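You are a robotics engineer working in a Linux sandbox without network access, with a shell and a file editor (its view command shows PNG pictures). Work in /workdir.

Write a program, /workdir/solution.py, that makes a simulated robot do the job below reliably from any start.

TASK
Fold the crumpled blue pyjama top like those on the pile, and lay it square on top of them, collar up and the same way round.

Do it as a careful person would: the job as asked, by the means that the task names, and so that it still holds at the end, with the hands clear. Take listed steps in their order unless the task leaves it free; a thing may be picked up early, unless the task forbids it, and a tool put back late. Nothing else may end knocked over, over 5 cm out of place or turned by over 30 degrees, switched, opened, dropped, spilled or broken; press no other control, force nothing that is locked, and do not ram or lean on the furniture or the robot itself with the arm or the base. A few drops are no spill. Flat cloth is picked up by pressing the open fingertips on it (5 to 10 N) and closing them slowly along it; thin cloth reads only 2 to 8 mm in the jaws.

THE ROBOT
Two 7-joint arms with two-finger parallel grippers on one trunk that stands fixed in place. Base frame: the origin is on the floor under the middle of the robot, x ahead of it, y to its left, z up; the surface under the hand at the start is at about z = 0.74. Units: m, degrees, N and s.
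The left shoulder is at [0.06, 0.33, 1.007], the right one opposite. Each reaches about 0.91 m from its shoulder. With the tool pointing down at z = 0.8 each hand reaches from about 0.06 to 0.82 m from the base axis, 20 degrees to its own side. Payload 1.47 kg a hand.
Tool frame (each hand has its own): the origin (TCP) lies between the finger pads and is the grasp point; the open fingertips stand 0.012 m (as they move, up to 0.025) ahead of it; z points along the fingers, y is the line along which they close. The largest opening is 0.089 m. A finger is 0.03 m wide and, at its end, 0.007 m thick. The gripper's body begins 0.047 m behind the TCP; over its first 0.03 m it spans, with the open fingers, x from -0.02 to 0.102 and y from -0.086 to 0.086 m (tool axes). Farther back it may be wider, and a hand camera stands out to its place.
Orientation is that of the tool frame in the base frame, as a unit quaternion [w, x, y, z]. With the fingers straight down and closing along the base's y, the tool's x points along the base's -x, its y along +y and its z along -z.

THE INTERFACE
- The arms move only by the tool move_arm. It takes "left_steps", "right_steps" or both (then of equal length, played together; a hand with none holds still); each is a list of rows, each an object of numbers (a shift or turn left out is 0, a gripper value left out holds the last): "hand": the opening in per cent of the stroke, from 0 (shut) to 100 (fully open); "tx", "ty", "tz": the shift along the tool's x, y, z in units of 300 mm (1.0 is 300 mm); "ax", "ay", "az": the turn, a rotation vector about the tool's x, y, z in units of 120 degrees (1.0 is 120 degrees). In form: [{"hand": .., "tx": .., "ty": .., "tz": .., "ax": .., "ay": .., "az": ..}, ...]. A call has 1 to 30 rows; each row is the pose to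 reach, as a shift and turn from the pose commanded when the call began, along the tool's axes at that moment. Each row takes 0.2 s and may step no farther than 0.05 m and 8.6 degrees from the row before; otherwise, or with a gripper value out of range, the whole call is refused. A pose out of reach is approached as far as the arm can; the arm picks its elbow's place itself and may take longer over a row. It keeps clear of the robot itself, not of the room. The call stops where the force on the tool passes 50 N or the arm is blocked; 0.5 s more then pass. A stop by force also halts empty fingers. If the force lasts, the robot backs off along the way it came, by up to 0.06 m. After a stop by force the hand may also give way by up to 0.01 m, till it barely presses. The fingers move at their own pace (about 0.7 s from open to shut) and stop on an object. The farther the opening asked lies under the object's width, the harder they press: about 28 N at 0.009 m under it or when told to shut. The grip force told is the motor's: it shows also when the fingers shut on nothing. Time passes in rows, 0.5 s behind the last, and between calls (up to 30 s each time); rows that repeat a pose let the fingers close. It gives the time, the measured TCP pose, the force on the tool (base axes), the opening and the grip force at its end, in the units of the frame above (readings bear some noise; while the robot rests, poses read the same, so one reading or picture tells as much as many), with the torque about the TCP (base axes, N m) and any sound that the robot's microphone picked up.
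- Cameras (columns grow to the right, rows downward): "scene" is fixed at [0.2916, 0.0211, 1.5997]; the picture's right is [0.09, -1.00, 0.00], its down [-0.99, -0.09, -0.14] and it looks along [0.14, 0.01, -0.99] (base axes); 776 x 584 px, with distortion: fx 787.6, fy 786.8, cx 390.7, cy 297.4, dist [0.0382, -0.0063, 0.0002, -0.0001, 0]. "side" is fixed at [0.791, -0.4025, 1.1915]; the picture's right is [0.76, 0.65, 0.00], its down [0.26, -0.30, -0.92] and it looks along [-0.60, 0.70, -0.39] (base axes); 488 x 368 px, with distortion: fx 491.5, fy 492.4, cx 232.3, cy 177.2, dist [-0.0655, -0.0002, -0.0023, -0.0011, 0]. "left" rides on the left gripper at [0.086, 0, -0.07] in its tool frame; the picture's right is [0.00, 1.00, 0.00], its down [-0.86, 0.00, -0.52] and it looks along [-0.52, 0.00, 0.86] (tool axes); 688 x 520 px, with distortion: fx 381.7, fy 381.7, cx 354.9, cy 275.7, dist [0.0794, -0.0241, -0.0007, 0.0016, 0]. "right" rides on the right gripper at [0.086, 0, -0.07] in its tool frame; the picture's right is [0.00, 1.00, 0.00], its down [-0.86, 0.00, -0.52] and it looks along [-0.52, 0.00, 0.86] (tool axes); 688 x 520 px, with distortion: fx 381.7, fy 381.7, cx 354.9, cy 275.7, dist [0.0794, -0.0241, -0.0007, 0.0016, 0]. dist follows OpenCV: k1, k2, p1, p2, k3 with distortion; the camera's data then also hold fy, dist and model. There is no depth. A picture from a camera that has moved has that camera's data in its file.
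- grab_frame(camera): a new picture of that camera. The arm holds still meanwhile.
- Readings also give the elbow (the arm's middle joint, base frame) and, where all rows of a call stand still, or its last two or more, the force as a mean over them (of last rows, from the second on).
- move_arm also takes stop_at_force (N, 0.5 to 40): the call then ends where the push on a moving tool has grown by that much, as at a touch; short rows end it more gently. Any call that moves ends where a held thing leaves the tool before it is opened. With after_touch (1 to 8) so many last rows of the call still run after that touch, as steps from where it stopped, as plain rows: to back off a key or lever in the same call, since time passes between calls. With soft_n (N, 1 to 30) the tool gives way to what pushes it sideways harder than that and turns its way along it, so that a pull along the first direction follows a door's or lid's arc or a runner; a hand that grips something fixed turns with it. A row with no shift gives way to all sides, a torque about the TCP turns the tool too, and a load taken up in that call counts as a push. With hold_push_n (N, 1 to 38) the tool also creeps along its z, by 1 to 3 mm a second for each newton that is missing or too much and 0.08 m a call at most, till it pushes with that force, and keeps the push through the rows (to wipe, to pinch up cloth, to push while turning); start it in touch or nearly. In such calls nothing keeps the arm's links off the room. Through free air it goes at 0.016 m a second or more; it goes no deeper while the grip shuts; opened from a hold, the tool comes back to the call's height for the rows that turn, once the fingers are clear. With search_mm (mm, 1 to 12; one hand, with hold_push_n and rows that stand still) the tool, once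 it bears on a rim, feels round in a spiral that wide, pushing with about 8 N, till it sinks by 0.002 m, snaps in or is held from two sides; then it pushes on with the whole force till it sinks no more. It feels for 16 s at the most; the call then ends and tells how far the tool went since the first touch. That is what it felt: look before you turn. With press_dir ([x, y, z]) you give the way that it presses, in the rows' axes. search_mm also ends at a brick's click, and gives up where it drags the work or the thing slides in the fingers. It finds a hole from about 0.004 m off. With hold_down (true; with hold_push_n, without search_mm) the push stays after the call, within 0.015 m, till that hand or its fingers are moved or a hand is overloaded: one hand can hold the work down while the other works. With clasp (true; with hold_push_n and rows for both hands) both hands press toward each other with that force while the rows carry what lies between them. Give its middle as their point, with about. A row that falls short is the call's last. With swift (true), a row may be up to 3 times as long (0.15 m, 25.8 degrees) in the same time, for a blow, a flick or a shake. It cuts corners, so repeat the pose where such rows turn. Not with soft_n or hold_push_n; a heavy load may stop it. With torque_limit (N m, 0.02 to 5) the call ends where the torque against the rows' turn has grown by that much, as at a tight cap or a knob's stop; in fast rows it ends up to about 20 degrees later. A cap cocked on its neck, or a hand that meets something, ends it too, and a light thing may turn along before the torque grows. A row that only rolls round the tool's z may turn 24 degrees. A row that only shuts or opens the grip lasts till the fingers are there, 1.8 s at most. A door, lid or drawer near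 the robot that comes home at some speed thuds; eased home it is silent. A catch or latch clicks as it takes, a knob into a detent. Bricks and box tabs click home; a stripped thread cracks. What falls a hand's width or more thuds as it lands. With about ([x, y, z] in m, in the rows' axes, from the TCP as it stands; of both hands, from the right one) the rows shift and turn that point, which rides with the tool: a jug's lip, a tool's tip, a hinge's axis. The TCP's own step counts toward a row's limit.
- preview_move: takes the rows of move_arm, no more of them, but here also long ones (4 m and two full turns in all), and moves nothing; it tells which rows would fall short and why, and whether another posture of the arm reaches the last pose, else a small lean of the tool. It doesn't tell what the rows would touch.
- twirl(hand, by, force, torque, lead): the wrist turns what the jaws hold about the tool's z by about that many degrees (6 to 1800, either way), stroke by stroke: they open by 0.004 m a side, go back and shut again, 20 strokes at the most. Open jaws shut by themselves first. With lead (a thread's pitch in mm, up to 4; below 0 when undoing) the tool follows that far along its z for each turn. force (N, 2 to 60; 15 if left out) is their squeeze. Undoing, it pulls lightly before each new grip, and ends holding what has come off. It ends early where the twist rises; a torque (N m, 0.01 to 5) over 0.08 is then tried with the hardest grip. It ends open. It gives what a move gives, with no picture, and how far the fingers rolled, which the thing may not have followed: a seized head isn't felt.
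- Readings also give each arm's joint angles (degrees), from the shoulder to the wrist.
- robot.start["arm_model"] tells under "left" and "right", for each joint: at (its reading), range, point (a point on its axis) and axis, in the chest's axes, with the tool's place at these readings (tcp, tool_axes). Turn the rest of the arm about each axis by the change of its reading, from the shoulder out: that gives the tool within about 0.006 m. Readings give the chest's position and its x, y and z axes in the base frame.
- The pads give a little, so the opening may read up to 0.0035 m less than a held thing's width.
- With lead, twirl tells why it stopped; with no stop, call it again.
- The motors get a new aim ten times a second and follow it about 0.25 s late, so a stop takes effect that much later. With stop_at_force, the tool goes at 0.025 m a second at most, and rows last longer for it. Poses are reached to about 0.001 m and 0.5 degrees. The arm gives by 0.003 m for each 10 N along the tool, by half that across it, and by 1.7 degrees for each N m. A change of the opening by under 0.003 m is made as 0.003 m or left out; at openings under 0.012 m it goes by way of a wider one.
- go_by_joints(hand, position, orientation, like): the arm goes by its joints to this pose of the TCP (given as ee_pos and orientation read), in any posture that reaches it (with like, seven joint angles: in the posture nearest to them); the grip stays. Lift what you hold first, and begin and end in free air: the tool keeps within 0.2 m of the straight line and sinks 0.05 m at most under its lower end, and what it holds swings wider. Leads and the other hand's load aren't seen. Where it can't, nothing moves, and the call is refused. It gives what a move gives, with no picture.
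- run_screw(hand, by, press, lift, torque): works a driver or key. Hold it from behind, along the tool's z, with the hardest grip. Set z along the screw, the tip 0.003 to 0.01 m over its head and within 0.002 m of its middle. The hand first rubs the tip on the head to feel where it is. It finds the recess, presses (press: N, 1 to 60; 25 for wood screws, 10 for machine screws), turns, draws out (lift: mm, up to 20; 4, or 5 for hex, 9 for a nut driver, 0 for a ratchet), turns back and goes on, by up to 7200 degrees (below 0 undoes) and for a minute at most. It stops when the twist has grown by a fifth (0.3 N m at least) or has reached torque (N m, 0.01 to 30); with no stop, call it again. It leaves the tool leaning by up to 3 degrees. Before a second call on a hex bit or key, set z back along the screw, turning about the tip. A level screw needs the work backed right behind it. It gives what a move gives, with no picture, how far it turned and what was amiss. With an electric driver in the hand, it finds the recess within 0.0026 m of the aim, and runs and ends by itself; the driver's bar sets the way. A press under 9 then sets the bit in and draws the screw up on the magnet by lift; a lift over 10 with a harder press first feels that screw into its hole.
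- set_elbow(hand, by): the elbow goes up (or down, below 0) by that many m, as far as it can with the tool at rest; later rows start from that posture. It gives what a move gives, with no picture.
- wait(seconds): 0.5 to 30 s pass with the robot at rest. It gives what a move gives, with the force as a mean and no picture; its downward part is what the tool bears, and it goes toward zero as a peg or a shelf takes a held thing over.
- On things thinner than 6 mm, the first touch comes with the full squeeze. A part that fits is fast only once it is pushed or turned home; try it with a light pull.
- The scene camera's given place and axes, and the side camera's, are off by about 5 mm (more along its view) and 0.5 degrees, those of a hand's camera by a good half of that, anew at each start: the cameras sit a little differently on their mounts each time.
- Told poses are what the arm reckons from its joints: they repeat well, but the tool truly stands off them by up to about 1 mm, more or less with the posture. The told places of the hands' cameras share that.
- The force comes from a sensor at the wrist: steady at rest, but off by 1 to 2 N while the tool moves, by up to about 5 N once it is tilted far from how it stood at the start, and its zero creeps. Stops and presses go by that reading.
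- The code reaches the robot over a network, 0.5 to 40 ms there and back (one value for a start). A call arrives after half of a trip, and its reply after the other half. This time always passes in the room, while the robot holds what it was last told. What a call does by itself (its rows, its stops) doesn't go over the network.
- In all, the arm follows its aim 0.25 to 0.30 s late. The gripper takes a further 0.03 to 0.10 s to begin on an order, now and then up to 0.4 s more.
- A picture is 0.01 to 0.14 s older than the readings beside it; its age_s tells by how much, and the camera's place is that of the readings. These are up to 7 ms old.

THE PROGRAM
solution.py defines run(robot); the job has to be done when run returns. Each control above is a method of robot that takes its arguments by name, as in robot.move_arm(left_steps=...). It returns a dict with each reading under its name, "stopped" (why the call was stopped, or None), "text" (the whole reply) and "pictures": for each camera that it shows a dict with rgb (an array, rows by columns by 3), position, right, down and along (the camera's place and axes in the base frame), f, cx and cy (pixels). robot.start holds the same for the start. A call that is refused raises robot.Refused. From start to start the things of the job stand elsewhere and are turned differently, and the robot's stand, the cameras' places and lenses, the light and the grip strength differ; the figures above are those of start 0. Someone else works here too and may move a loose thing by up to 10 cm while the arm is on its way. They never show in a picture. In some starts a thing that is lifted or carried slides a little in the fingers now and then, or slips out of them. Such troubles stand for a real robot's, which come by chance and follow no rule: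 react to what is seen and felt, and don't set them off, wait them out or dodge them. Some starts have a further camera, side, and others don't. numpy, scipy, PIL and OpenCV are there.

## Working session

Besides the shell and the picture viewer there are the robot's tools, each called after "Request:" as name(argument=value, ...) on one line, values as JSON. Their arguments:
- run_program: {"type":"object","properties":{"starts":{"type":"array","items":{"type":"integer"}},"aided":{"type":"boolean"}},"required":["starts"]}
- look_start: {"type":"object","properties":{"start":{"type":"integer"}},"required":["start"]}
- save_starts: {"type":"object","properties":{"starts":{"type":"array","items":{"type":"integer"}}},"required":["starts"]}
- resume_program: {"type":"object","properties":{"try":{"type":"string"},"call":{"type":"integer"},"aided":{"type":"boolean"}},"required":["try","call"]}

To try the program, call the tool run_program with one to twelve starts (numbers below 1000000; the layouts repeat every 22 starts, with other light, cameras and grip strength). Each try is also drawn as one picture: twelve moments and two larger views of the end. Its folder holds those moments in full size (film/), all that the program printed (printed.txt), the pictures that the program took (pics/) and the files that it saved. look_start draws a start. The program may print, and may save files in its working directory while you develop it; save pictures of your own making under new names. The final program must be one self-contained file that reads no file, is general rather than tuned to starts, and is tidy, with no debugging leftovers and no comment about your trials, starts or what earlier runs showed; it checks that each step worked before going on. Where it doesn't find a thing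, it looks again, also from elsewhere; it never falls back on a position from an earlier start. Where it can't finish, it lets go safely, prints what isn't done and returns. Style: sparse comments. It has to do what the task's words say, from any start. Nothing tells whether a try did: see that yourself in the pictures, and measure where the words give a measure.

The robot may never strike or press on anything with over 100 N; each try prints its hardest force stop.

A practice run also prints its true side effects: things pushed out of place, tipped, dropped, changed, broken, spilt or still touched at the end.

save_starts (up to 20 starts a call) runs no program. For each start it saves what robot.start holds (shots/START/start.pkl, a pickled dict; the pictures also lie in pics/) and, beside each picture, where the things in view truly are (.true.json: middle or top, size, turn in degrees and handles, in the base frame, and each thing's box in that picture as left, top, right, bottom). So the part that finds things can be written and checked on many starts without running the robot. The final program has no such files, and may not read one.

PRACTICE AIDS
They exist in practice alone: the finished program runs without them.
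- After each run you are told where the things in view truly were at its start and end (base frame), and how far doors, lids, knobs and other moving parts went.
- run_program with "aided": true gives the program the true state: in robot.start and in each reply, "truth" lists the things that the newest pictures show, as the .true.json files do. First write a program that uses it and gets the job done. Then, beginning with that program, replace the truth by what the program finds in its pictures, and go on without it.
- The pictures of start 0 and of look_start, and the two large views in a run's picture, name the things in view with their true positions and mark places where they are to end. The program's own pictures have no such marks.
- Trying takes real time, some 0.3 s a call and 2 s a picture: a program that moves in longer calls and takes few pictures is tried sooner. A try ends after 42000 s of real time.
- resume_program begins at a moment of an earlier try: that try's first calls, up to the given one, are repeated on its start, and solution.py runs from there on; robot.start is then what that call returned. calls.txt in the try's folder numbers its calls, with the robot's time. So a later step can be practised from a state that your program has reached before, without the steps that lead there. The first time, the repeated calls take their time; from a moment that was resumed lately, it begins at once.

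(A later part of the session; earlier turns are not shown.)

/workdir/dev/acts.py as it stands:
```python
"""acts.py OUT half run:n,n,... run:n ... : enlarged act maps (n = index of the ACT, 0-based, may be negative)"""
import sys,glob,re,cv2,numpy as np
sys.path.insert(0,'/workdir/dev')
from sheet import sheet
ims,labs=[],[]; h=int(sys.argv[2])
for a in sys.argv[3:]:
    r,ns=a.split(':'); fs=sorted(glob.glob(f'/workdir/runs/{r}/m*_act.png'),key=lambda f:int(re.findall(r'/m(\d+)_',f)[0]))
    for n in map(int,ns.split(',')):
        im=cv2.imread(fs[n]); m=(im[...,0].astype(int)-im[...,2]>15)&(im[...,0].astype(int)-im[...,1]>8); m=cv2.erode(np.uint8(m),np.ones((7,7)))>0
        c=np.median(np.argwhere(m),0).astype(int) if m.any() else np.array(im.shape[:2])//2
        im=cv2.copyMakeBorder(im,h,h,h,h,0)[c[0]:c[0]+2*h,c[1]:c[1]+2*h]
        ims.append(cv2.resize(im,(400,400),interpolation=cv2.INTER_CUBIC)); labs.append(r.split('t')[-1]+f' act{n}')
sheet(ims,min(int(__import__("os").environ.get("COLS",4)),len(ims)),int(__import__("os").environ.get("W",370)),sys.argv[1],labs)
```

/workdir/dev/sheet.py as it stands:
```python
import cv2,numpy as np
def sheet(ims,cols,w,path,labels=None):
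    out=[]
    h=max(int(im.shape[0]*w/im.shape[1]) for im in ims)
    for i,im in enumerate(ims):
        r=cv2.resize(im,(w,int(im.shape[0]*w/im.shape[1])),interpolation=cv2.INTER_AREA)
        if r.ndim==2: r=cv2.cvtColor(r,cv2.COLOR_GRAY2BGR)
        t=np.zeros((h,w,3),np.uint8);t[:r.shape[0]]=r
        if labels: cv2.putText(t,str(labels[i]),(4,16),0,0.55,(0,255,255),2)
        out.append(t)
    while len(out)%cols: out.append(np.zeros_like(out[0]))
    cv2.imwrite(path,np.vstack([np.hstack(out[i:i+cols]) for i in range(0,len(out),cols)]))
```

```bash
cd /workdir; for s in 101 102 103 104 105 106 107 108 109 110 111 112; do echo "== $s: $(grep -c '^ACT' runs/022_start$s/log.txt) acts"; grep "^ACT\|SET DOWN\|^BOX\|fault\|DONE\|SLID\|^FLAT\|^STRIP\|^BUNDLE" runs/022_start$s/log.txt | awk '/^ACT/{printf "%s ", ($4 ~ /^[LR]\(/ ? "." : $4); next} {print ""; printf "%s", substr($0,1,150)}' | grep -v "^BUNDLE\|^STRIP" | tail -n +2; echo; done 2>&1 | cut -c1-330
```

```text
== 101: 8 acts
BOX centre [0.401, -0.369] axis 1.5 w 0.172 l 0.209 fill 0.97 spill 0.003strip ends hem1+hem-1 hem-1+cuff-1 
FLAT at call 96fold . 
BOX centre [0.562, 0.023] axis 110.8 w 0.166 l 0.415 fill 0.95 spill 0.023
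BOX centre [0.523, 0.131] axis 110.8 w 0.174 l 0.217 fill 0.90 spill 0.001
BOX centre [0.401, -0.369] axis 2.0 w 0.172 l 0.210 fill 0.97 spill 0.004
   shape fault 0.8. 
BOX centre [0.392, -0.378] axis 2.0 w 0.173 l 0.216 fill 0.96 spill 0.005
   shape fault 0.41
   place fault 0.77 off [-0.009, -0.009] 0.0 out [0.008, 0.008] in [0.012, 0.012] motif [-0.0, 0.017]
DONE

== 102: 20 acts
BOX centre [0.6, -0.11] axis 2.0 w 0.174 l 0.211 fill 0.96 spill 0.002strip ends hem1+hem-1 hem-1+cuff-1 hem-1+cuff-1 cuff1+cuff-1 hem1+hem-1 hem-1+cuff-1 ends hem1+cuff1 hem1+cuff1 cuff1+cuff-1 
SET DOWN <run_path>.Trouble: the arms are in each other's waycuff1+cuff-1 hem1+hem-1 
FLAT at call 223fold . . 
SET DOWN <run_path>.Trouble: the cloth is not in the fingers. 
BOX centre [0.616, 0.208] axis 163.8 w 0.163 l 0.437 fill 0.95 spill 0.006
BOX centre [0.509, 0.239] axis 162.6 w 0.170 l 0.210 fill 0.96 spill 0.002
BOX centre [0.6, -0.11] axis 2.1 w 0.173 l 0.211 fill 0.96 spill 0.002
   shape fault 0.62. 
BOX centre [0.594, -0.106] axis -0.8 w 0.180 l 0.221 fill 0.96 spill 0.002
   shape fault 0.32
   place fault 0.65 off [-0.006, 0.004] -2.9 out [0.007, 0.004] in [0.012, 0.01] motif [-0.001, 0.006]
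DONE

== 103: 21 acts
BOX centre [0.549, -0.418] axis 2.0 w 0.174 l 0.210 fill 0.97 spill 0.004strip ends hem1+hem-1 
FLAT at call 71fold . . 
BOX centre [0.56, -0.041] axis 175.8 w 0.161 l 0.404 fill 0.95 spill 0.004
BOX centre [0.465, -0.033] axis 175.4 w 0.165 l 0.210 fill 0.95 spill 0.005
BOX centre [0.548, -0.417] axis 1.7 w 0.172 l 0.210 fill 0.97 spill 0.004
   shape fault 0.72
SLID [0.548, -0.417] 0.08
BOX centre [0.538, -0.332] axis 6.4 w 0.173 l 0.210 fill 0.96 spill 0.003. 
BOX centre [0.538, -0.336] axis 9.7 w 0.176 l 0.224 fill 0.92 spill 0.007
   shape fault 0.64
   place fault 1.28 off [-0.0, -0.004] 3.3 out [0.005, 0.004] in [0.005, 0.013] motif [0.003, 0.028]
   shape fault 0.64. 
BOX centre [0.541, -0.33] axis 5.3 w 0.187 l 0.227 fill 0.89 spill 0.008
   shape fault 0.82
   place fault 1.35 off [0.003, 0.002] -1.1 out [0.008, 0.006] in [0.002, 0.001] motif [-0.011, 0.03]
   shape fault 0.82. 
BOX centre [0.537, -0.327] axis 2.6 w 0.182 l 0.223 fill 0.93 spill 0.008
   shape fault 0.63
   place fault 1.03 off [-0.0, 0.006] -3.8 out [0.012, 0.009] in [0.006, 0.013] motif [-0.019, 0.023]
SET DOWN <run_path>.Trouble: the top does not lie neatly on the pilestrip strip ends strip ends hem1+hem-1 
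FLAT at call 275fold . 
BOX centre [0.576, 0.098] axis 4.5 w 0.175 l 0.418 fill 0.96 spill 0.011
BOX centre [0.699, 0.104] axis 2.6 w 0.176 l 0.220 fill 0.91 spill 0.002
BOX centre [0.538, -0.333] axis 6.8 w 0.172 l 0.211 fill 0.96 spill 0.003
   shape fault 0.66. 
BOX centre [0.482, 0.026] axis 88.8 w 0.169 l 0.214 fill 0.94 spill 0.003
   shape fault 0.51. 
BOX centre [0.541, -0.334] axis 9.2 w 0.182 l 0.220 fill 0.95 spill 0.006
   shape fault 0.51
   place fault 0.76 off [0.002, -0.001] 2.4 out [0.0, 0.006] in [0.007, 0.005] motif [-0.013, 0.017]
DONE
SLID [0.538, -0.333] -0.084

== 104: 26 acts
BOX centre [0.596, -0.366] axis 1.9 w 0.174 l 0.211 fill 0.96 spill 0.004strip ends hem1+hem-1 hem-1+cuff-1 
FLAT at call 80fold . 
BOX centre [0.616, 0.113] axis 89.6 w 0.183 l 0.418 fill 0.95 spill 0.011
BOX centre [0.62, 0.176] axis 93.4 w 0.185 l 0.217 fill 0.95 spill 0.004
BOX centre [0.595, -0.367] axis 1.8 w 0.175 l 0.209 fill 0.97 spill 0.004
   shape fault 0.39
SLID [0.595, -0.367] 0.08
BOX centre [0.586, -0.283] axis 6.4 w 0.175 l 0.212 fill 0.96 spill 0.003. 
BOX centre [0.576, -0.295] axis 4.3 w 0.191 l 0.217 fill 0.96 spill 0.005
   shape fault 0.41
   place fault 1.18 off [-0.011, -0.011] -2.1 out [0.01, 0.021] in [0.018, 0.011] motif [0.007, 0.013]
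   shape fault 0.41. 
BOX centre [0.584, -0.273] axis 7.8 w 0.200 l 0.219 fill 0.95 spill 0.007
   shape fault 0.85
   place fault 1.5 off [-0.001, 0.01] 1.5 out [-0.0, 0.026] in [0.006, 0.004] motif [-0.007, 0.012]
   shape fault 0.85. 
BOX centre [0.59, -0.276] axis 10.3 w 0.207 l 0.223 fill 0.93 spill 0.009
   shape fault 1.18
   place fault 1.68 off [0.005, 0.006] 3.9 out [0.0, 0.029] in [0.013, 0.002] motif [-0.021, 0.013]
SET DOWN <run_path>.Trouble: the top does not lie neatly on the pilestrip ends cuff1+cuff-1 hem1+hem-1 hem-1+cuff-1 
FLAT at call 267fold . 
BOX centre [0.607, 0.105] axis 97.0 w 0.169 l 0.420 fill 0.92 spill 0.010
BOX centre [0.621, 0.109] axis 96.1 w 0.170 l 0.203 fill 0.94 spill 0.005
BOX centre [0.586, -0.284] axis 6.5 w 0.174 l 0.211 fill 0.96 spill 0.003
   shape fault 0.97. 
BOX centre [0.585, -0.297] axis -2.3 w 0.178 l 0.217 fill 0.94 spill 0.002
   shape fault 0.47
   place fault 1.78 off [-0.003, -0.013] -8.7 out [0.009, 0.02] in [0.021, 0.032] motif [-0.002, 0.023]
   shape fault 0.47. 
BOX centre [0.586, -0.275] axis 10.4 w 0.178 l 0.228 fill 0.93 spill 0.005
   shape fault 0.54
   place fault 1.17 off [0.0, 0.008] 3.9 out [0.004, 0.013] in [0.004, 0.018] motif [-0.021, 0.026]
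   shape fault 0.54. 
BOX centre [0.59, -0.276] axis 11.5 w 0.186 l 0.237 fill 0.92 spill 0.012
   shape fault 1.03
   place fault 1.19 off [0.004, 0.007] 5.0 out [0.008, 0.019] in [0.006, 0.016] motif [-0.039, 0.026]
SET DOWN <run_path>.Trouble: the top does not lie neatly on the pilestrip strip ends edge hem1+hem-1 
SET DOWN <run_path>.GiveUp: time
SLID [0.586, -0.284] -0.083

== 105: 8 acts
BOX centre [0.545, -0.317] axis 1.9 w 0.176 l 0.210 fill 0.96 spill 0.004strip ends hem1+hem-1 hem-1+cuff-1 
FLAT at call 85fold . 
BOX centre [0.595, 0.06] axis 100.7 w 0.170 l 0.411 fill 0.95 spill 0.006
BOX centre [0.575, 0.166] axis 103.4 w 0.174 l 0.191 fill 0.95 spill 0.004
BOX centre [0.545, -0.317] axis 2.1 w 0.175 l 0.209 fill 0.97 spill 0.004
   shape fault 1.42. 
BOX centre [0.545, -0.318] axis -1.9 w 0.177 l 0.212 fill 0.96 spill 0.009
   shape fault 0.71
   place fault 0.67 off [-0.0, -0.001] -3.9 out [0.002, 0.005] in [0.011, 0.012] motif [-0.004, 0.011]
DONE

== 106: 12 acts
BOX centre [0.546, -0.317] axis 1.8 w 0.173 l 0.211 fill 0.96 spill 0.005strip ends strip ends cuff1+cuff-1 hem1+hem-1 
FLAT at call 111fold . . 
BOX centre [0.564, 0.187] axis 161.1 w 0.174 l 0.430 fill 0.96 spill 0.010
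BOX centre [0.462, 0.222] axis 161.1 w 0.182 l 0.210 fill 0.95 spill 0.002
BOX centre [0.546, -0.317] axis 1.7 w 0.174 l 0.209 fill 0.97 spill 0.004
   shape fault 0.54. 
BOX centre [0.537, -0.315] axis 6.4 w 0.184 l 0.216 fill 0.95 spill 0.004
   shape fault 0.37
   place fault 1.06 off [-0.008, 0.002] 4.6 out [0.007, 0.01] in [0.019, 0.01] motif [0.004, 0.016]
   shape fault 0.37. 
BOX centre [0.548, -0.318] axis 1.5 w 0.188 l 0.225 fill 0.93 spill 0.005
   shape fault 0.56
   place fault 0.67 off [0.003, -0.001] -0.2 out [0.005, 0.007] in [0.001, -0.002] motif [-0.014, 0.015]
DONE

== 107: 13 acts
BOX centre [0.5, -0.269] axis 2.0 w 0.175 l 0.214 fill 0.96 spill 0.004strip ends edge hem1+cuff1 hem1+cuff1 hem1+cuff1 cuff1+cuff-1 hem1+hem-1 
FLAT at call 145fold . . 
BOX centre [0.533, 0.216] axis 157.5 w 0.183 l 0.414 fill 0.95 spill 0.006
BOX centre [0.441, 0.255] axis 157.0 w 0.183 l 0.213 fill 0.95 spill 0.003
BOX centre [0.501, -0.268] axis 1.8 w 0.176 l 0.215 fill 0.96 spill 0.004
   shape fault 0.66. 
BOX centre [0.504, -0.267] axis 3.7 w 0.190 l 0.230 fill 0.96 spill 0.006
   shape fault 0.46
   place fault 0.49 off [0.003, 0.001] 1.9 out [0.006, 0.008] in [0.005, 0.002] motif [0.001, 0.011]
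DONE

== 108: 12 acts
BOX centre [0.451, -0.517] axis 1.9 w 0.174 l 0.214 fill 0.96 spill 0.004strip ends edge strip ends hem1+hem-1 hem-1+cuff-1 
FLAT at call 146fold . 
BOX centre [0.468, -0.036] axis -104.6 w 0.160 l 0.432 fill 0.93 spill 0.008
BOX centre [0.435, -0.155] axis -104.9 w 0.174 l 0.218 fill 0.91 spill 0.002
BOX centre [0.451, -0.518] axis 1.6 w 0.173 l 0.214 fill 0.96 spill 0.004
   shape fault 0.68
SLID [0.451, -0.518] 0.1
BOX centre [0.442, -0.415] axis 6.3 w 0.174 l 0.214 fill 0.96 spill 0.003. 
BOX centre [0.431, -0.41] axis 10.3 w 0.175 l 0.221 fill 0.93 spill 0.002
   shape fault 0.52
   place fault 1.1 off [-0.011, 0.007] 3.9 out [0.01, 0.007] in [0.02, 0.018] motif [-0.015, 0.024]
   shape fault 0.52. 
BOX centre [0.446, -0.422] axis 1.4 w 0.185 l 0.222 fill 0.95 spill 0.002
   shape fault 0.42
   place fault 0.87 off [0.003, -0.007] -4.9 out [0.004, 0.012] in [0.014, 0.015] motif [-0.03, 0.019]
DONE
SLID [0.442, -0.415] -0.103

== 109: 11 acts
BOX centre [0.541, -0.613] axis 1.6 w 0.176 l 0.208 fill 0.97 spill 0.003strip ends edge cuff1+cuff-1 hem1+hem-1 hem1+hem-1 
FLAT at call 127fold . . 
BOX centre [0.569, -0.077] axis 179.0 w 0.171 l 0.419 fill 0.97 spill 0.010
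BOX centre [0.463, -0.074] axis 179.3 w 0.176 l 0.205 fill 0.97 spill 0.003
BOX centre [0.54, -0.612] axis 1.6 w 0.174 l 0.207 fill 0.97 spill 0.003
   shape fault 0.68
SLID [0.54, -0.612] 0.26
BOX centre [0.525, -0.348] axis 6.4 w 0.174 l 0.209 fill 0.96 spill 0.003. 
BOX centre [0.519, -0.349] axis 8.8 w 0.181 l 0.219 fill 0.94 spill 0.004
   shape fault 0.48
   place fault 0.62 off [-0.006, -0.001] 2.4 out [0.008, 0.005] in [0.011, 0.006] motif [0.005, 0.011]
DONE
SLID [0.525, -0.348] -0.265

== 110: 13 acts
BOX centre [0.453, -0.313] axis 1.5 w 0.174 l 0.212 fill 0.97 spill 0.004strip ends hem1+cuff1 ends strip ends cuff1+cuff-1 hem1+hem-1 
FLAT at call 148fold . 
BOX centre [0.512, 0.035] axis 17.7 w 0.172 l 0.430 fill 0.97 spill 0.009
BOX centre [0.618, 0.07] axis 17.7 w 0.171 l 0.209 fill 0.96 spill 0.004
BOX centre [0.452, -0.313] axis 1.5 w 0.174 l 0.211 fill 0.97 spill 0.004
   shape fault 0.68. 
BOX centre [0.397, 0.005] axis -79.7 w 0.187 l 0.224 fill 0.94 spill 0.005
   shape fault 0.43. 
BOX centre [0.453, -0.312] axis 1.2 w 0.190 l 0.223 fill 0.95 spill 0.008
   shape fault 0.64
   place fault 0.75 off [0.001, 0.001] -0.3 out [0.001, 0.012] in [0.001, -0.003] motif [-0.005, 0.017]
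DONE

== 111: 17 acts
BOX centre [0.555, -0.062] axis 2.5 w 0.173 l 0.213 fill 0.96 spill 0.003strip ends strip ends cuff1+cuff-1 hem1+hem-1 hem-1+cuff-1 hem-1+cuff-1 hem1+cuff1 hem-1+cuff-1 hem1+cuff1 
FLAT at call 192fold . 
BOX centre [0.595, 0.292] axis 98.4 w 0.169 l 0.430 fill 0.93 spill 0.010
BOX centre [0.589, 0.353] axis 97.2 w 0.172 l 0.222 fill 0.94 spill 0.003
BOX centre [0.556, -0.063] axis 2.9 w 0.173 l 0.214 fill 0.95 spill 0.002
   shape fault 0.46. 
BOX centre [0.551, -0.054] axis 10.1 w 0.176 l 0.230 fill 0.95 spill 0.010
   shape fault 0.79
   place fault 1.5 off [-0.004, 0.009] 7.2 out [0.011, 0.018] in [0.014, 0.027] motif [0.01, 0.021]
   shape fault 0.79. 
BOX centre [0.548, -0.07] axis -1.0 w 0.176 l 0.226 fill 0.96 spill 0.011
   shape fault 0.89
   place fault 1.2 off [-0.008, -0.006] -4.0 out [0.021, 0.013] in [0.013, 0.017] motif [0.011, 0.015]
   shape fault 0.89. 
BOX centre [0.561, -0.062] axis 0.8 w 0.173 l 0.221 fill 0.95 spill 0.007
   shape fault 0.6
   place fault 0.85 off [0.006, 0.0] -2.1 out [0.002, 0.002] in [0.011, 0.008] motif [0.009, 0.019]
DONE

== 112: 17 acts
BOX centre [0.503, -0.366] axis 2.1 w 0.174 l 0.210 fill 0.96 spill 0.004strip ends hem1+hem-1 
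FLAT at call 67fold . 
BOX centre [0.525, -0.019] axis 171.5 w 0.168 l 0.402 fill 0.95 spill 0.004
SET DOWN <run_path>.Trouble: the cloth is not in the fingers
BOX centre [0.521, -0.02] axis 171.8 w 0.171 l 0.387 fill 0.95 spill 0.010. 
SET DOWN <run_path>.Trouble: the cloth is not in the fingers
BOX centre [0.52, -0.02] axis 171.6 w 0.171 l 0.385 fill 0.95 spill 0.005. 
SET DOWN <run_path>.Trouble: the cloth is not in the fingers
BOX centre [0.518, -0.019] axis 171.8 w 0.171 l 0.380 fill 0.95 spill 0.005
SET DOWN <run_path>.Trouble: the hem does not stay foldedstrip ends hem1+cuff1 ends hem1+cuff1 
FLAT at call 201fold . 
BOX centre [0.541, 0.003] axis -85.3 w 0.168 l 0.421 fill 0.98 spill 0.009
BOX centre [0.548, -0.108] axis -90.2 w 0.177 l 0.208 fill 0.96 spill 0.002
BOX centre [0.503, -0.366] axis 1.8 w 0.173 l 0.209 fill 0.97 spill 0.004
   shape fault 0.66. 
BOX centre [0.504, -0.356] axis 1.2 w 0.177 l 0.217 fill 0.96 spill 0.003
   shape fault 0.32
   place fault 0.75 off [0.001, 0.01] -0.6 out [-0.0, 0.01] in [0.004, 0.014] motif [0.013, 0.012]
DONE
```

```bash
cd /workdir; cat dev/ends.py; python dev/ends.py 022_start101,022_start102,022_start103,022_start105,022_start106,022_start107 4 470
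```

```text
import sys,glob,cv2;sys.path.insert(0,'/workdir/dev')
from sheet import sheet
ims=[]
for r in sys.argv[1].split(','):
  for d in sorted(glob.glob('/workdir/runs/'+r)):
    im=cv2.imread(d+'/film.png'); h,w=im.shape[:2]
    fs=sorted(f for f in glob.glob(d+'/pics/*.png') if 'left' in f or 'right' in f)
    for f in fs[-2:]:
        t=cv2.imread(f)[0:400,110:580].copy(); cv2.putText(t,d.split('/')[-1],(5,20),0,0.7,(255,255,255),2); ims.append(t)
sheet(ims,int(sys.argv[2]) if len(sys.argv)>2 else 4,int(sys.argv[3]) if len(sys.argv)>3 else 440,'/workdir/view/a.png')
```

View /workdir/view/a.png

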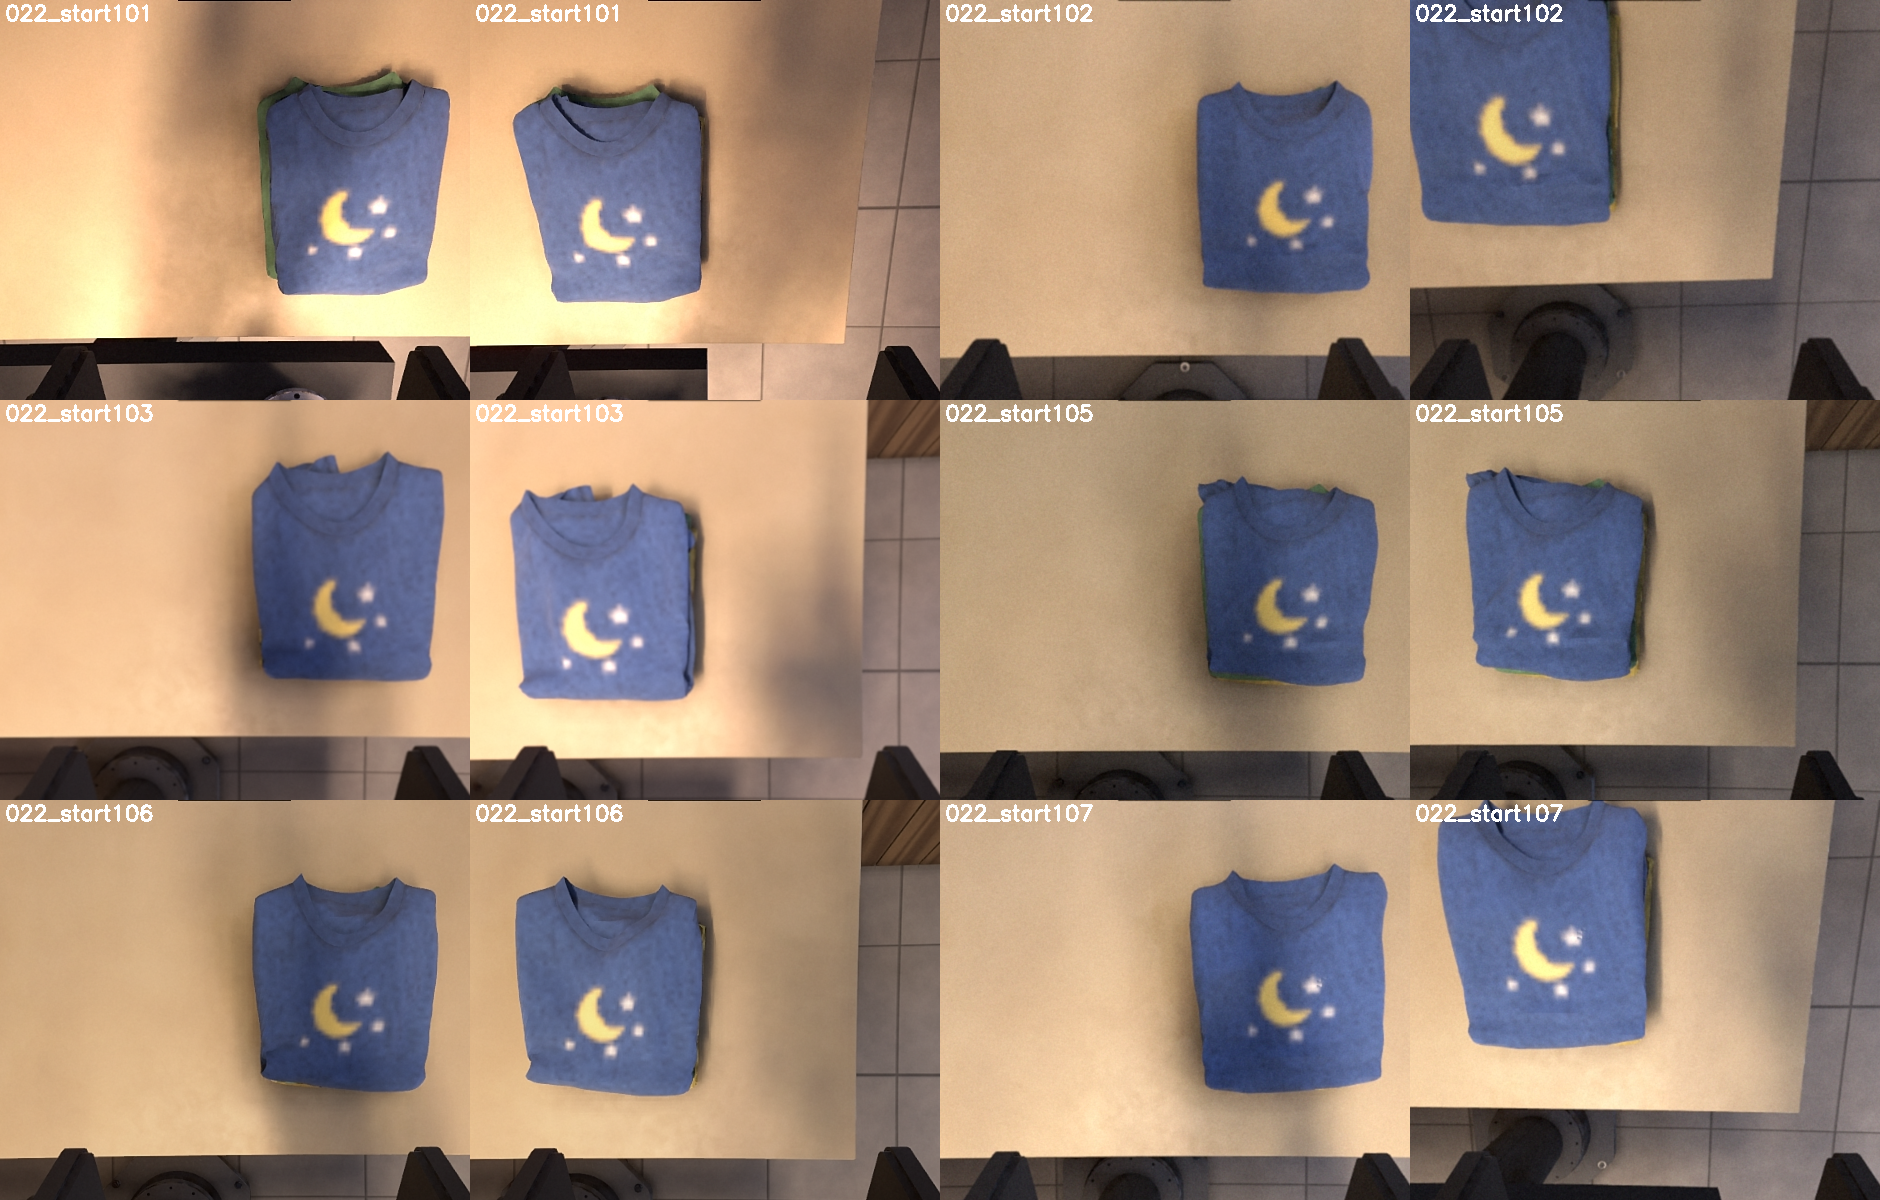

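```bash
cd /workdir; python dev/ends.py 022_start108,022_start109,022_start110,022_start111,022_start112 4 470
```

```text
(no output)
```

View /workdir/view/a.png

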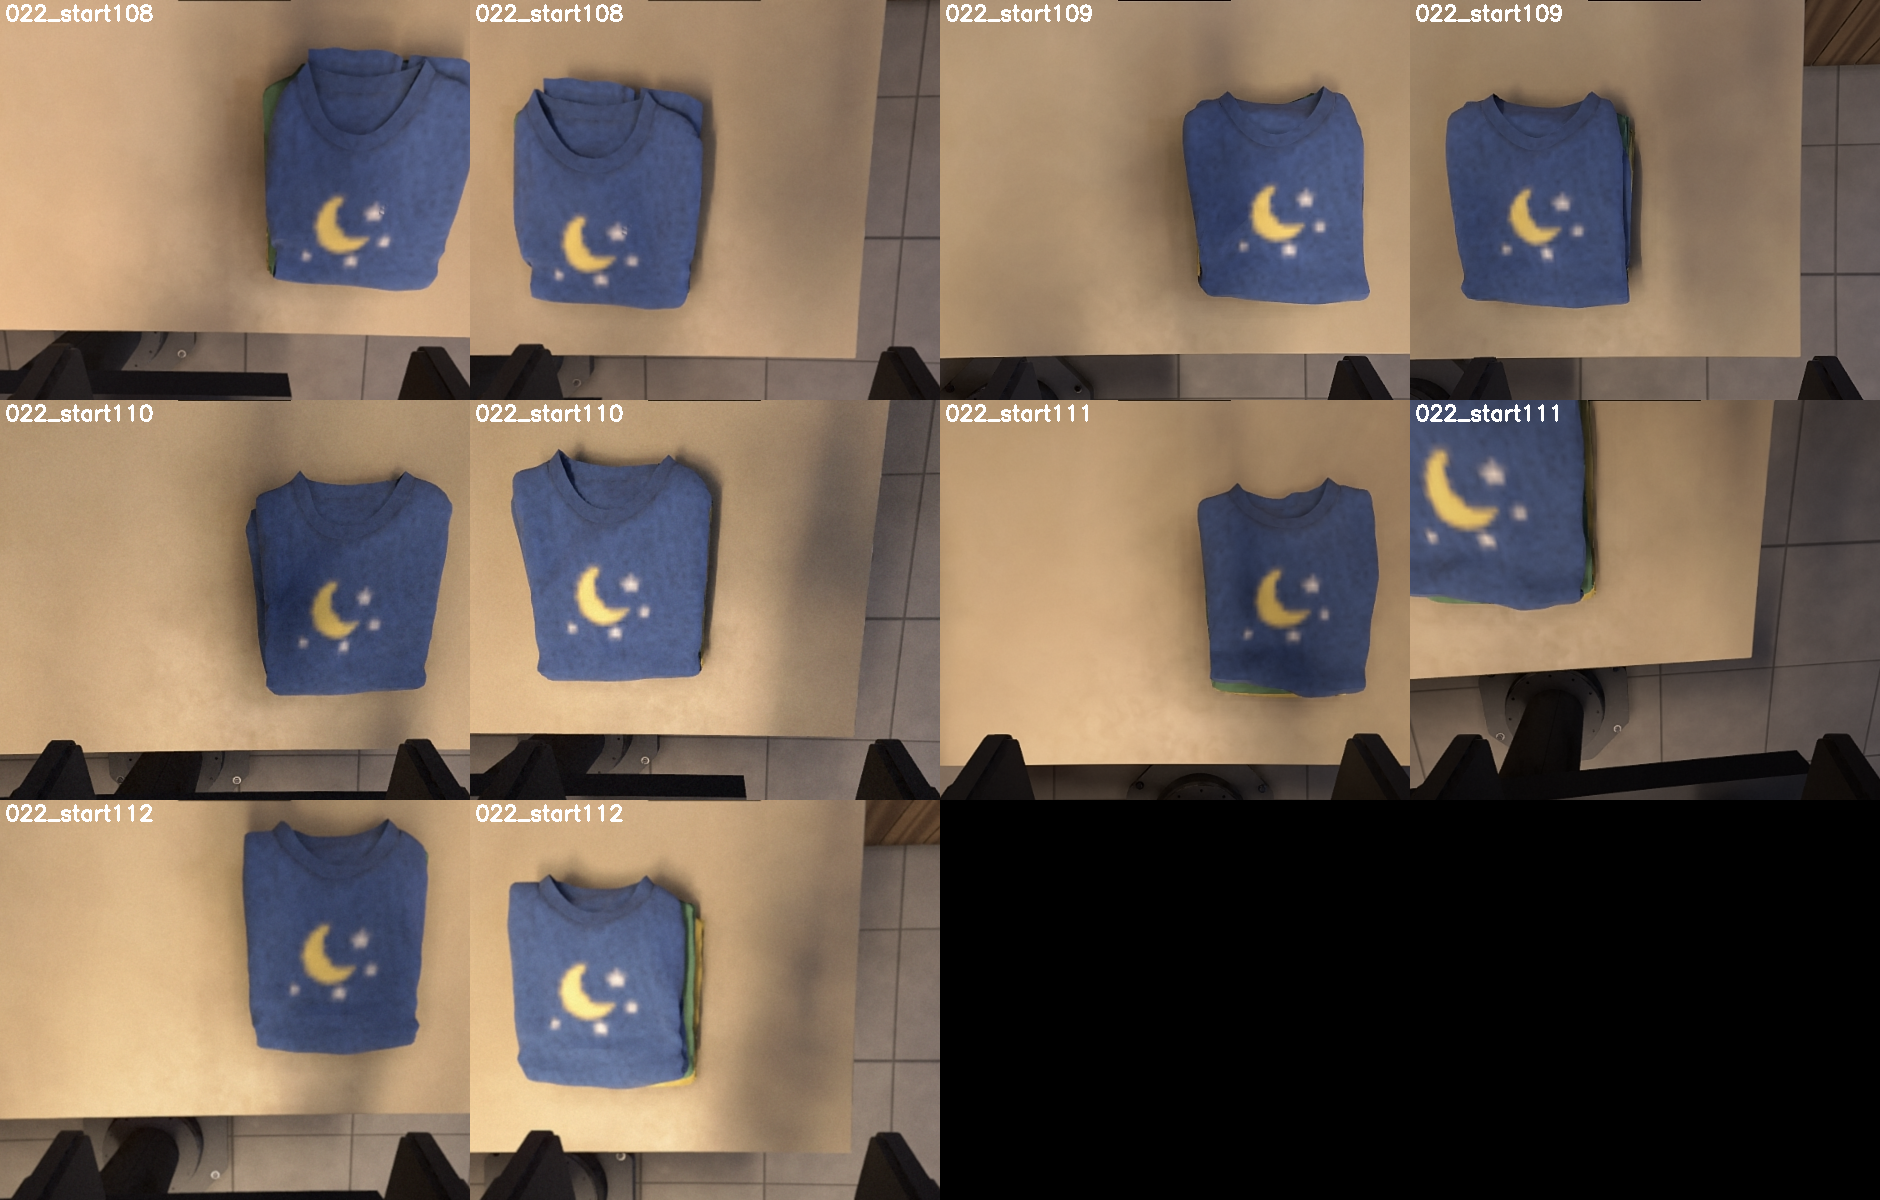

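```bash
cd /workdir; awk '/^STRIP/{c++} c==1' runs/022_start112/log.txt | grep -v "FOUND\|truth" | head -48 | cut -c1-260; echo; grep -B16 "each other" runs/022_start102/log.txt | cut -c1-260
```

```text
STRIP at call 92
ACT cost 2.9  L(0.720,0.011 82 -3,-20) R(0.703,-0.100 -98 1,5) -> L(0.393,0.059 82 1,-20) R(0.377,-0.051 -98 17,1)  on 172 keys 6 r2735
   #93 186.1s r2746 move14 L [0.72, 0.021, 0.883] F[-0.6, 0.0, -0.4] g34.0 q[21, 56, -5, 49, 26, 69, 91] R [0.704, -0.103, 0.883] F[0.1, 0.0, 0.0] g34.0 q[9, 47, 14, 63, -6, 67, 120] 
   #94 187.8s r2751 move2 L [0.719, 0.019, 0.831] F[-0.2, 0.0, 0.1] g34.0 q[22, 57, -5, 55, 27, 62, 89] R [0.702, -0.102, 0.83] F[-0.1, 0.0, 0.0] g34.0 q[9, 49, 13, 67, -7, 61, 120] 
   #95 189.0s r2774 move3 L [0.721, 0.018, 0.773] F[0.1, 0.5, 1.0] g34.0 q[21, 65, -4, 50, 27, 61, 88] R [0.704, -0.102, 0.775] F[-0.6, -0.6, 5.6] g34.3 q[10, 54, 12, 69, -6, 54, 119] 
   #96 189.8s r2799 move1 L [0.721, 0.018, 0.771] F[-0.2, 0.2, 2.7] g34.0 q[21, 65, -4, 50, 27, 61, 88] R [0.704, -0.102, 0.775] F[-0.9, -0.9, 6.5] g34.3 q[10, 54, 12, 69, -6, 54, 119] 
   #97 190.6s r2824 move1 L [0.721, 0.018, 0.771] F[-0.9, 0.6, 4.9] g34.3 q[21, 65, -4, 50, 27, 61, 88] R [0.704, -0.102, 0.775] F[-0.9, -0.9, 6.6] g34.3 q[10, 54, 12, 69, -6, 54, 119] 
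   #98 191.4s r2849 move1 L [0.721, 0.018, 0.771] F[-1.4, 0.1, 6.3] g34.3 q[21, 65, -4, 50, 27, 61, 88] R [0.704, -0.102, 0.774] F[-0.8, -0.9, 6.7] g34.3 q[10, 54, 12, 69, -6, 54, 119] 
   #99 193.0s r2903 move5 L [0.706, 0.021, 0.771] F[1.2, 0.0, 3.4] g4.1 q[22, 60, -4, 60, 28, 56, 86] R [0.688, -0.099, 0.775] F[1.3, -0.1, 4.5] g0.0 q[8, 50, 14, 76, -8, 51, 121] 
SET DOWN <run_path>.Trouble: the cloth is not in the fingers
   #100 193.9s r2932 move2 R [0.687, -0.099, 0.831] F[-0.2, -0.2, 0.1] g50.0 q[8, 46, 15, 74, -7, 58, 120] 
   #101 196.7s r2976 move6 L [0.705, 0.021, 0.866] F[-0.3, 0.0, 0.2] g23.1 q[22, 52, -5, 57, 26, 66, 90] 
   #102 200.9s r2987 move14 L [0.39, 0.115, 1.239] F[-0.2, 0.0, -0.1] g88.7 q[39, -27, 3, 106, -17, 80, 42] R [0.388, -0.154, 1.236] F[-0.3, 0.4, -0.3] g88.7 q[9, -36, 17, 112, -2, 76, 25] 
BOX centre [0.521, -0.02] axis 171.8 w 0.171 l 0.387 fill 0.95 spill 0.010
ACT cost 2.7  L(0.709,0.014 82 -3,-20) R(0.692,-0.102 82 4,25) -> L(0.411,0.057 82 1,-21) R(0.394,-0.059 82 -1,25)  on 172 keys 6 r2994
   #105 205.8s r3007 move12 L [0.709, 0.022, 0.885] F[-0.3, 0.1, -0.2] g34.0 q[22, 53, -4, 53, 25, 69, 92] R [0.688, -0.112, 0.883] F[-0.4, 0.3, 0.4] g34.0 q[7, 36, 6, 84, 24, 53, -83] 
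   #106 207.7s r3012 move2 L [0.709, 0.024, 0.831] F[-0.2, 0.0, 0.2] g34.0 q[22, 57, -4, 54, 25, 65, 91] R [0.69, -0.113, 0.831] F[-0.4, 0.3, 0.3] g34.0 q[7, 40, 7, 86, 25, 46, -86] 
   #107 208.8s r3033 move3 L [0.71, 0.022, 0.772] F[-0.4, 0.1, 0.4] g34.0 q[21, 63, -3, 53, 26, 61, 89] R [0.691, -0.113, 0.773] F[-0.3, 0.1, 2.7] g34.0 q[6, 47, 8, 85, 26, 41, -88] 
   #108 209.6s r3055 move1 L [0.711, 0.022, 0.77] F[-0.5, -0.2, 2.7] g34.0 q[21, 63, -3, 53, 26, 61, 89] R [0.691, -0.113, 0.772] F[-0.5, 0.0, 4.1] g34.0 q[6, 47, 8, 85, 26, 41, -88] 
   #109 210.4s r3079 move1 L [0.711, 0.021, 0.77] F[-1.3, 0.2, 4.9] g34.3 q[21, 64, -3, 53, 26, 61, 89] R [0.691, -0.113, 0.772] F[-0.5, 0.0, 5.5] g34.0 q[6, 47, 8, 85, 26, 41, -88] 
   #110 211.2s r3100 move1 L [0.711, 0.022, 0.77] F[-0.5, -0.3, 6.1] g34.3 q[21, 63, -3, 53, 26, 61, 89] R [0.691, -0.114, 0.772] F[-0.4, 0.2, 6.0] g34.0 q[6, 47, 8, 85, 26, 41, -88] 
   #111 212.8s r3148 move5 L [0.695, 0.025, 0.77] F[0.8, -0.2, 4.4] g4.1 q[22, 58, -3, 62, 27, 57, 87] R [0.675, -0.112, 0.77] F[0.6, 0.3, 3.2] g0.0 q[6, 44, 9, 90, 27, 38, -89] 
SET DOWN <run_path>.Trouble: the cloth is not in the fingers
   #112 213.8s r3179 move2 R [0.674, -0.111, 0.829] F[-0.7, 0.2, 0.2] g49.6 q[6, 38, 8, 90, 25, 44, -86] 
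   #113 216.3s r3250 move6 L [0.694, 0.025, 0.866] F[-0.1, 0.2, 0.6] g22.8 q[22, 50, -4, 60, 25, 66, 91] 
   #114 220.1s r3259 move12 L [0.39, 0.116, 1.238] F[-0.5, -0.2, 0.1] g88.7 q[36, -27, 5, 106, -15, 80, 40] R [0.388, -0.154, 1.238] F[-0.5, 0.7, -0.1] g88.4 q[9, -35, 17, 111, -1, 77, 25] 
BOX centre [0.52, -0.02] axis 171.6 w 0.171 l 0.385 fill 0.95 spill 0.005
ACT cost 2.5  L(0.707,0.015 82 -3,-20) R(0.689,-0.105 82 4,25) -> L(0.414,0.058 82 2,-21) R(0.397,-0.062 82 -1,24)  on 172 keys 6 r3263
   #117 224.8s r3275 move12 L [0.707, 0.021, 0.885] F[-0.3, 0.2, 0.3] g33.7 q[21, 55, -4, 50, 25, 72, 93] R [0.687, -0.116, 0.883] F[-0.3, 0.3, 0.0] g33.7 q[7, 36, 6, 85, 24, 52, -83] 
   #118 226.6s r3280 move2 L [0.708, 0.024, 0.831] F[-0.2, 0.2, 0.1] g33.7 q[21, 57, -4, 54, 25, 66, 91] R [0.688, -0.115, 0.831] F[-0.4, 0.4, 0.2] g33.7 q[7, 40, 7, 87, 26, 46, -86] 
   #119 227.8s r3296 move3 L [0.707, 0.023, 0.772] F[-0.3, 0.0, 0.6] g33.7 q[21, 62, -3, 56, 26, 60, 88] R [0.687, -0.117, 0.772] F[-0.4, 0.2, 1.3] g33.7 q[6, 46, 8, 87, 26, 40, -89] 
   #120 228.6s r3316 move1 L [0.707, 0.023, 0.77] F[-0.8, 0.0, 3.6] g34.0 q[21, 62, -3, 55, 26, 60, 88] R [0.687, -0.117, 0.771] F[-0.7, 0.2, 2.9] g33.7 q[6, 46, 8, 87, 26, 40, -89] 
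   #121 229.4s r3337 move1 L [0.708, 0.023, 0.77] F[-1.5, 0.5, 5.7] g34.0 q[21, 62, -3, 55, 26, 60, 88] R [0.687, -0.117, 0.77] F[-0.7, -0.1, 5.2] g33.7 q[6, 46, 8, 87, 26, 40, -89] 
   #122 230.9s r3392 move5 L [0.692, 0.026, 0.771] F[0.9, 0.1, 3.9] g4.4 q[22, 57, -3, 64, 27, 56, 87] R [0.67, -0.114, 0.77] F[0.2, 0.2, 1.9] g0.0 q[6, 43, 9, 92, 27, 38, -90] 
SET DOWN <run_path>.Trouble: the cloth is not in the fingers
   #123 231.9s r3430 move2 R [0.669, -0.114, 0.828] F[-0.3, 0.3, -0.1] g50.3 q[6, 37, 8, 92, 25, 44, -86] 
   #124 234.4s r3501 move6 L [0.691, 0.026, 0.868] F[-0.1, 0.3, 0.4] g23.5 q[22, 49, -4, 62, 25, 65, 91] 
   #125 238.2s r3511 move12 L [0.389, 0.115, 1.238] F[-0.4, 0.0, 0.2] g88.7 q[35, -27, 5, 106, -15, 79, 40] R [0.387, -0.153, 1.237] F[-0.5, 0.8, -0.1] g88.4 q[9, -35, 17, 111, -1, 77, 25] 
BOX centre [0.518, -0.019] axis 171.8 w 0.171 l 0.380 fill 0.95 spill 0.005
SET DOWN <run_path>.Trouble: the hem does not stay folded
   #128 240.4s r3522 move1 L [0.385, 0.116, 1.238] F[-0.5, 0.1, 0.2] g88.7 q[37, -28, 4, 107, -16, 79, 41] R [0.385, -0.154, 1.238] F[-0.4, 0.7, -0.2] g88.4 q[9, -35, 17, 111, -1, 78, 25] 
FIT n123 motif False err 2.96 worst 0.248 centre [0.547, 0.061] turn 266.6 crease 0 offset 1.000
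FIT n123 motif False err 1.01 worst 0.054 centre [0.489, -0.138] turn -0.6 crease -93 offset 0.001
ACT cost 0.2 strip L(0.358,0.056 -108 0,-0) -> L(0.353,-0.176 -108 19,23)  on -130 keys 4 r3528
   #131 245.2s r3539 move5 R [0.46, -0.349, 1.185] F[-0.4, 0.2, 0.0] g88.4 q[3, -11, -5, 92, -1, 98, -1] 
   #132 248.8s r3548 move15 L [0.357, 0.056, 0.88] F[-0.2, 0.0, 0.1] g34.3 q[59, -5, -16, 138, -2, 47, -63] 
   #133 249.8s r3551 move2 L [0.359, 0.055, 0.83] F[0.0, 0.0, -0.2] g34.3 q[58, 1, -16, 140, 0, 38, -65] 
   #134 250.9s r3566 move3 L [0.359, 0.056, 0.77] F[-0.5, 0.2, 1.0] g34.3 q[57, 10, -14, 142, 6, 27, -70] 

   #181 406.8s r6383 move1 L [0.308, 0.43, 1.242] F[-1.0, -0.7, -0.4] g5.5 q[-5, -26, -12, 93, 0, 116, -86] R [0.251, 0.243, 1.198] F[1.1, -0.3, 0.0] g3.5 q[63, 11, 9, 72, -1, 74, 48] 
   #182 408.4s r6419 move1 L [0.312, 0.443, 1.245] F[-1.0, -0.2, -0.7] g5.5 q[-5, -24, -14, 91, 0, 116, -88] R [0.247, 0.23, 1.194] F[1.0, -0.4, 0.3] g3.5 q[63, 8, 9, 76, 0, 73, 48] 
   #183 409.2s r6437 move1 L [0.316, 0.456, 1.249] F[-0.7, -0.5, -0.7] g5.5 q[-5, -22, -16, 89, 0, 116, -90] R [0.242, 0.217, 1.191] F[1.1, -0.3, 0.5] g3.5 q[62, 4, 9, 81, 0, 71, 47] 
   #184 410.0s r6457 move1 L [0.32, 0.469, 1.252] F[-1.3, -1.0, -1.1] g5.5 q[-5, -20, -17, 86, 0, 117, -92] R [0.238, 0.204, 1.188] F[1.1, 0.2, 0.3] g3.5 q[62, 1, 9, 86, 0, 70, 47] 
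   #185 415.1s r6576 move16 L [0.8, 0.322, 0.779] F[-1.3, -0.9, -0.3] g3.5 q[0, 60, -4, 58, 16, 50, -80] R [0.698, 0.063, 0.783] F[1.3, -0.7, 0.0] g3.5 q[27, 64, -1, 52, 28, 55, -12] 
   #186 417.9s r6616 move6 L [0.851, 0.304, 0.876] F[-0.4, -0.5, -0.4] g22.9 q[1, 58, -3, 51, 16, 47, -78] R [0.752, 0.042, 0.88] F[0.8, -0.7, 0.5] g22.9 q[23, 58, 0, 51, 29, 51, -16] 
   #187 422.0s r6628 move13 L [0.454, 0.459, 1.234] F[-0.2, -0.9, -0.4] g88.4 q[-1, -31, -14, 112, 0, 68, -16] R [0.454, 0.071, 1.235] F[0.6, 0.6, 1.9] g88.4 q[68, 6, -14, 74, -23, 81, 54] 
   #190 423.6s r6636 move3 L [0.366, 0.411, 1.249] F[-0.4, -0.5, -0.8] g88.4 q[-2, -33, -8, 102, -1, 95, -10] R [0.366, 0.07, 1.249] F[0.3, 0.2, 0.9] g88.4 q[69, 8, -11, 62, -12, 100, 54] 
FOUND blue top pics 4 z 0.745 area 0.1170 centre [0.595, 0.259] long [0.464]
FIT n146 motif False err 1.21 worst 0.074 centre [0.586, 0.221] turn 350.2 crease 0 offset 1.000
READY foldable True rough 208.1 corners [0.066, -0.005, 0.077, 0.0] neck 0.003 hem 0.069
   hold (('hem', 1), ('cuff', 1)) front 0.0 None flaws [0.4, 0.4]
   hold (('hem', -1), ('cuff', -1)) front 0.0 None flaws [0.4, 2.0]
   hold (('hem', 1), ('hem', -1)) front 0.0 None flaws [0.4, 0.4]
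   hold (('cuff', 1), ('cuff', -1)) front 0.0 127.8 flaws [0.4, 0.5]
ACT cost 127.8 cuff1+cuff-1 L(0.825,0.290 -61 14,-26) R(0.415,0.382 42 30,27) -> L(0.731,0.472 44 -7,22) R(0.751,0.076 147 14,24)  on -0 keys 4 r6644
SET DOWN <run_path>.Trouble: the arms are in each other's way
```

```bash
cd /workdir; COLS=5 W=380 python dev/acts.py view/a.png 130 022_start112:3,4,5,6,7 022_start105:4,5,6,7 022_start108:9
```

```text
(no output)
```

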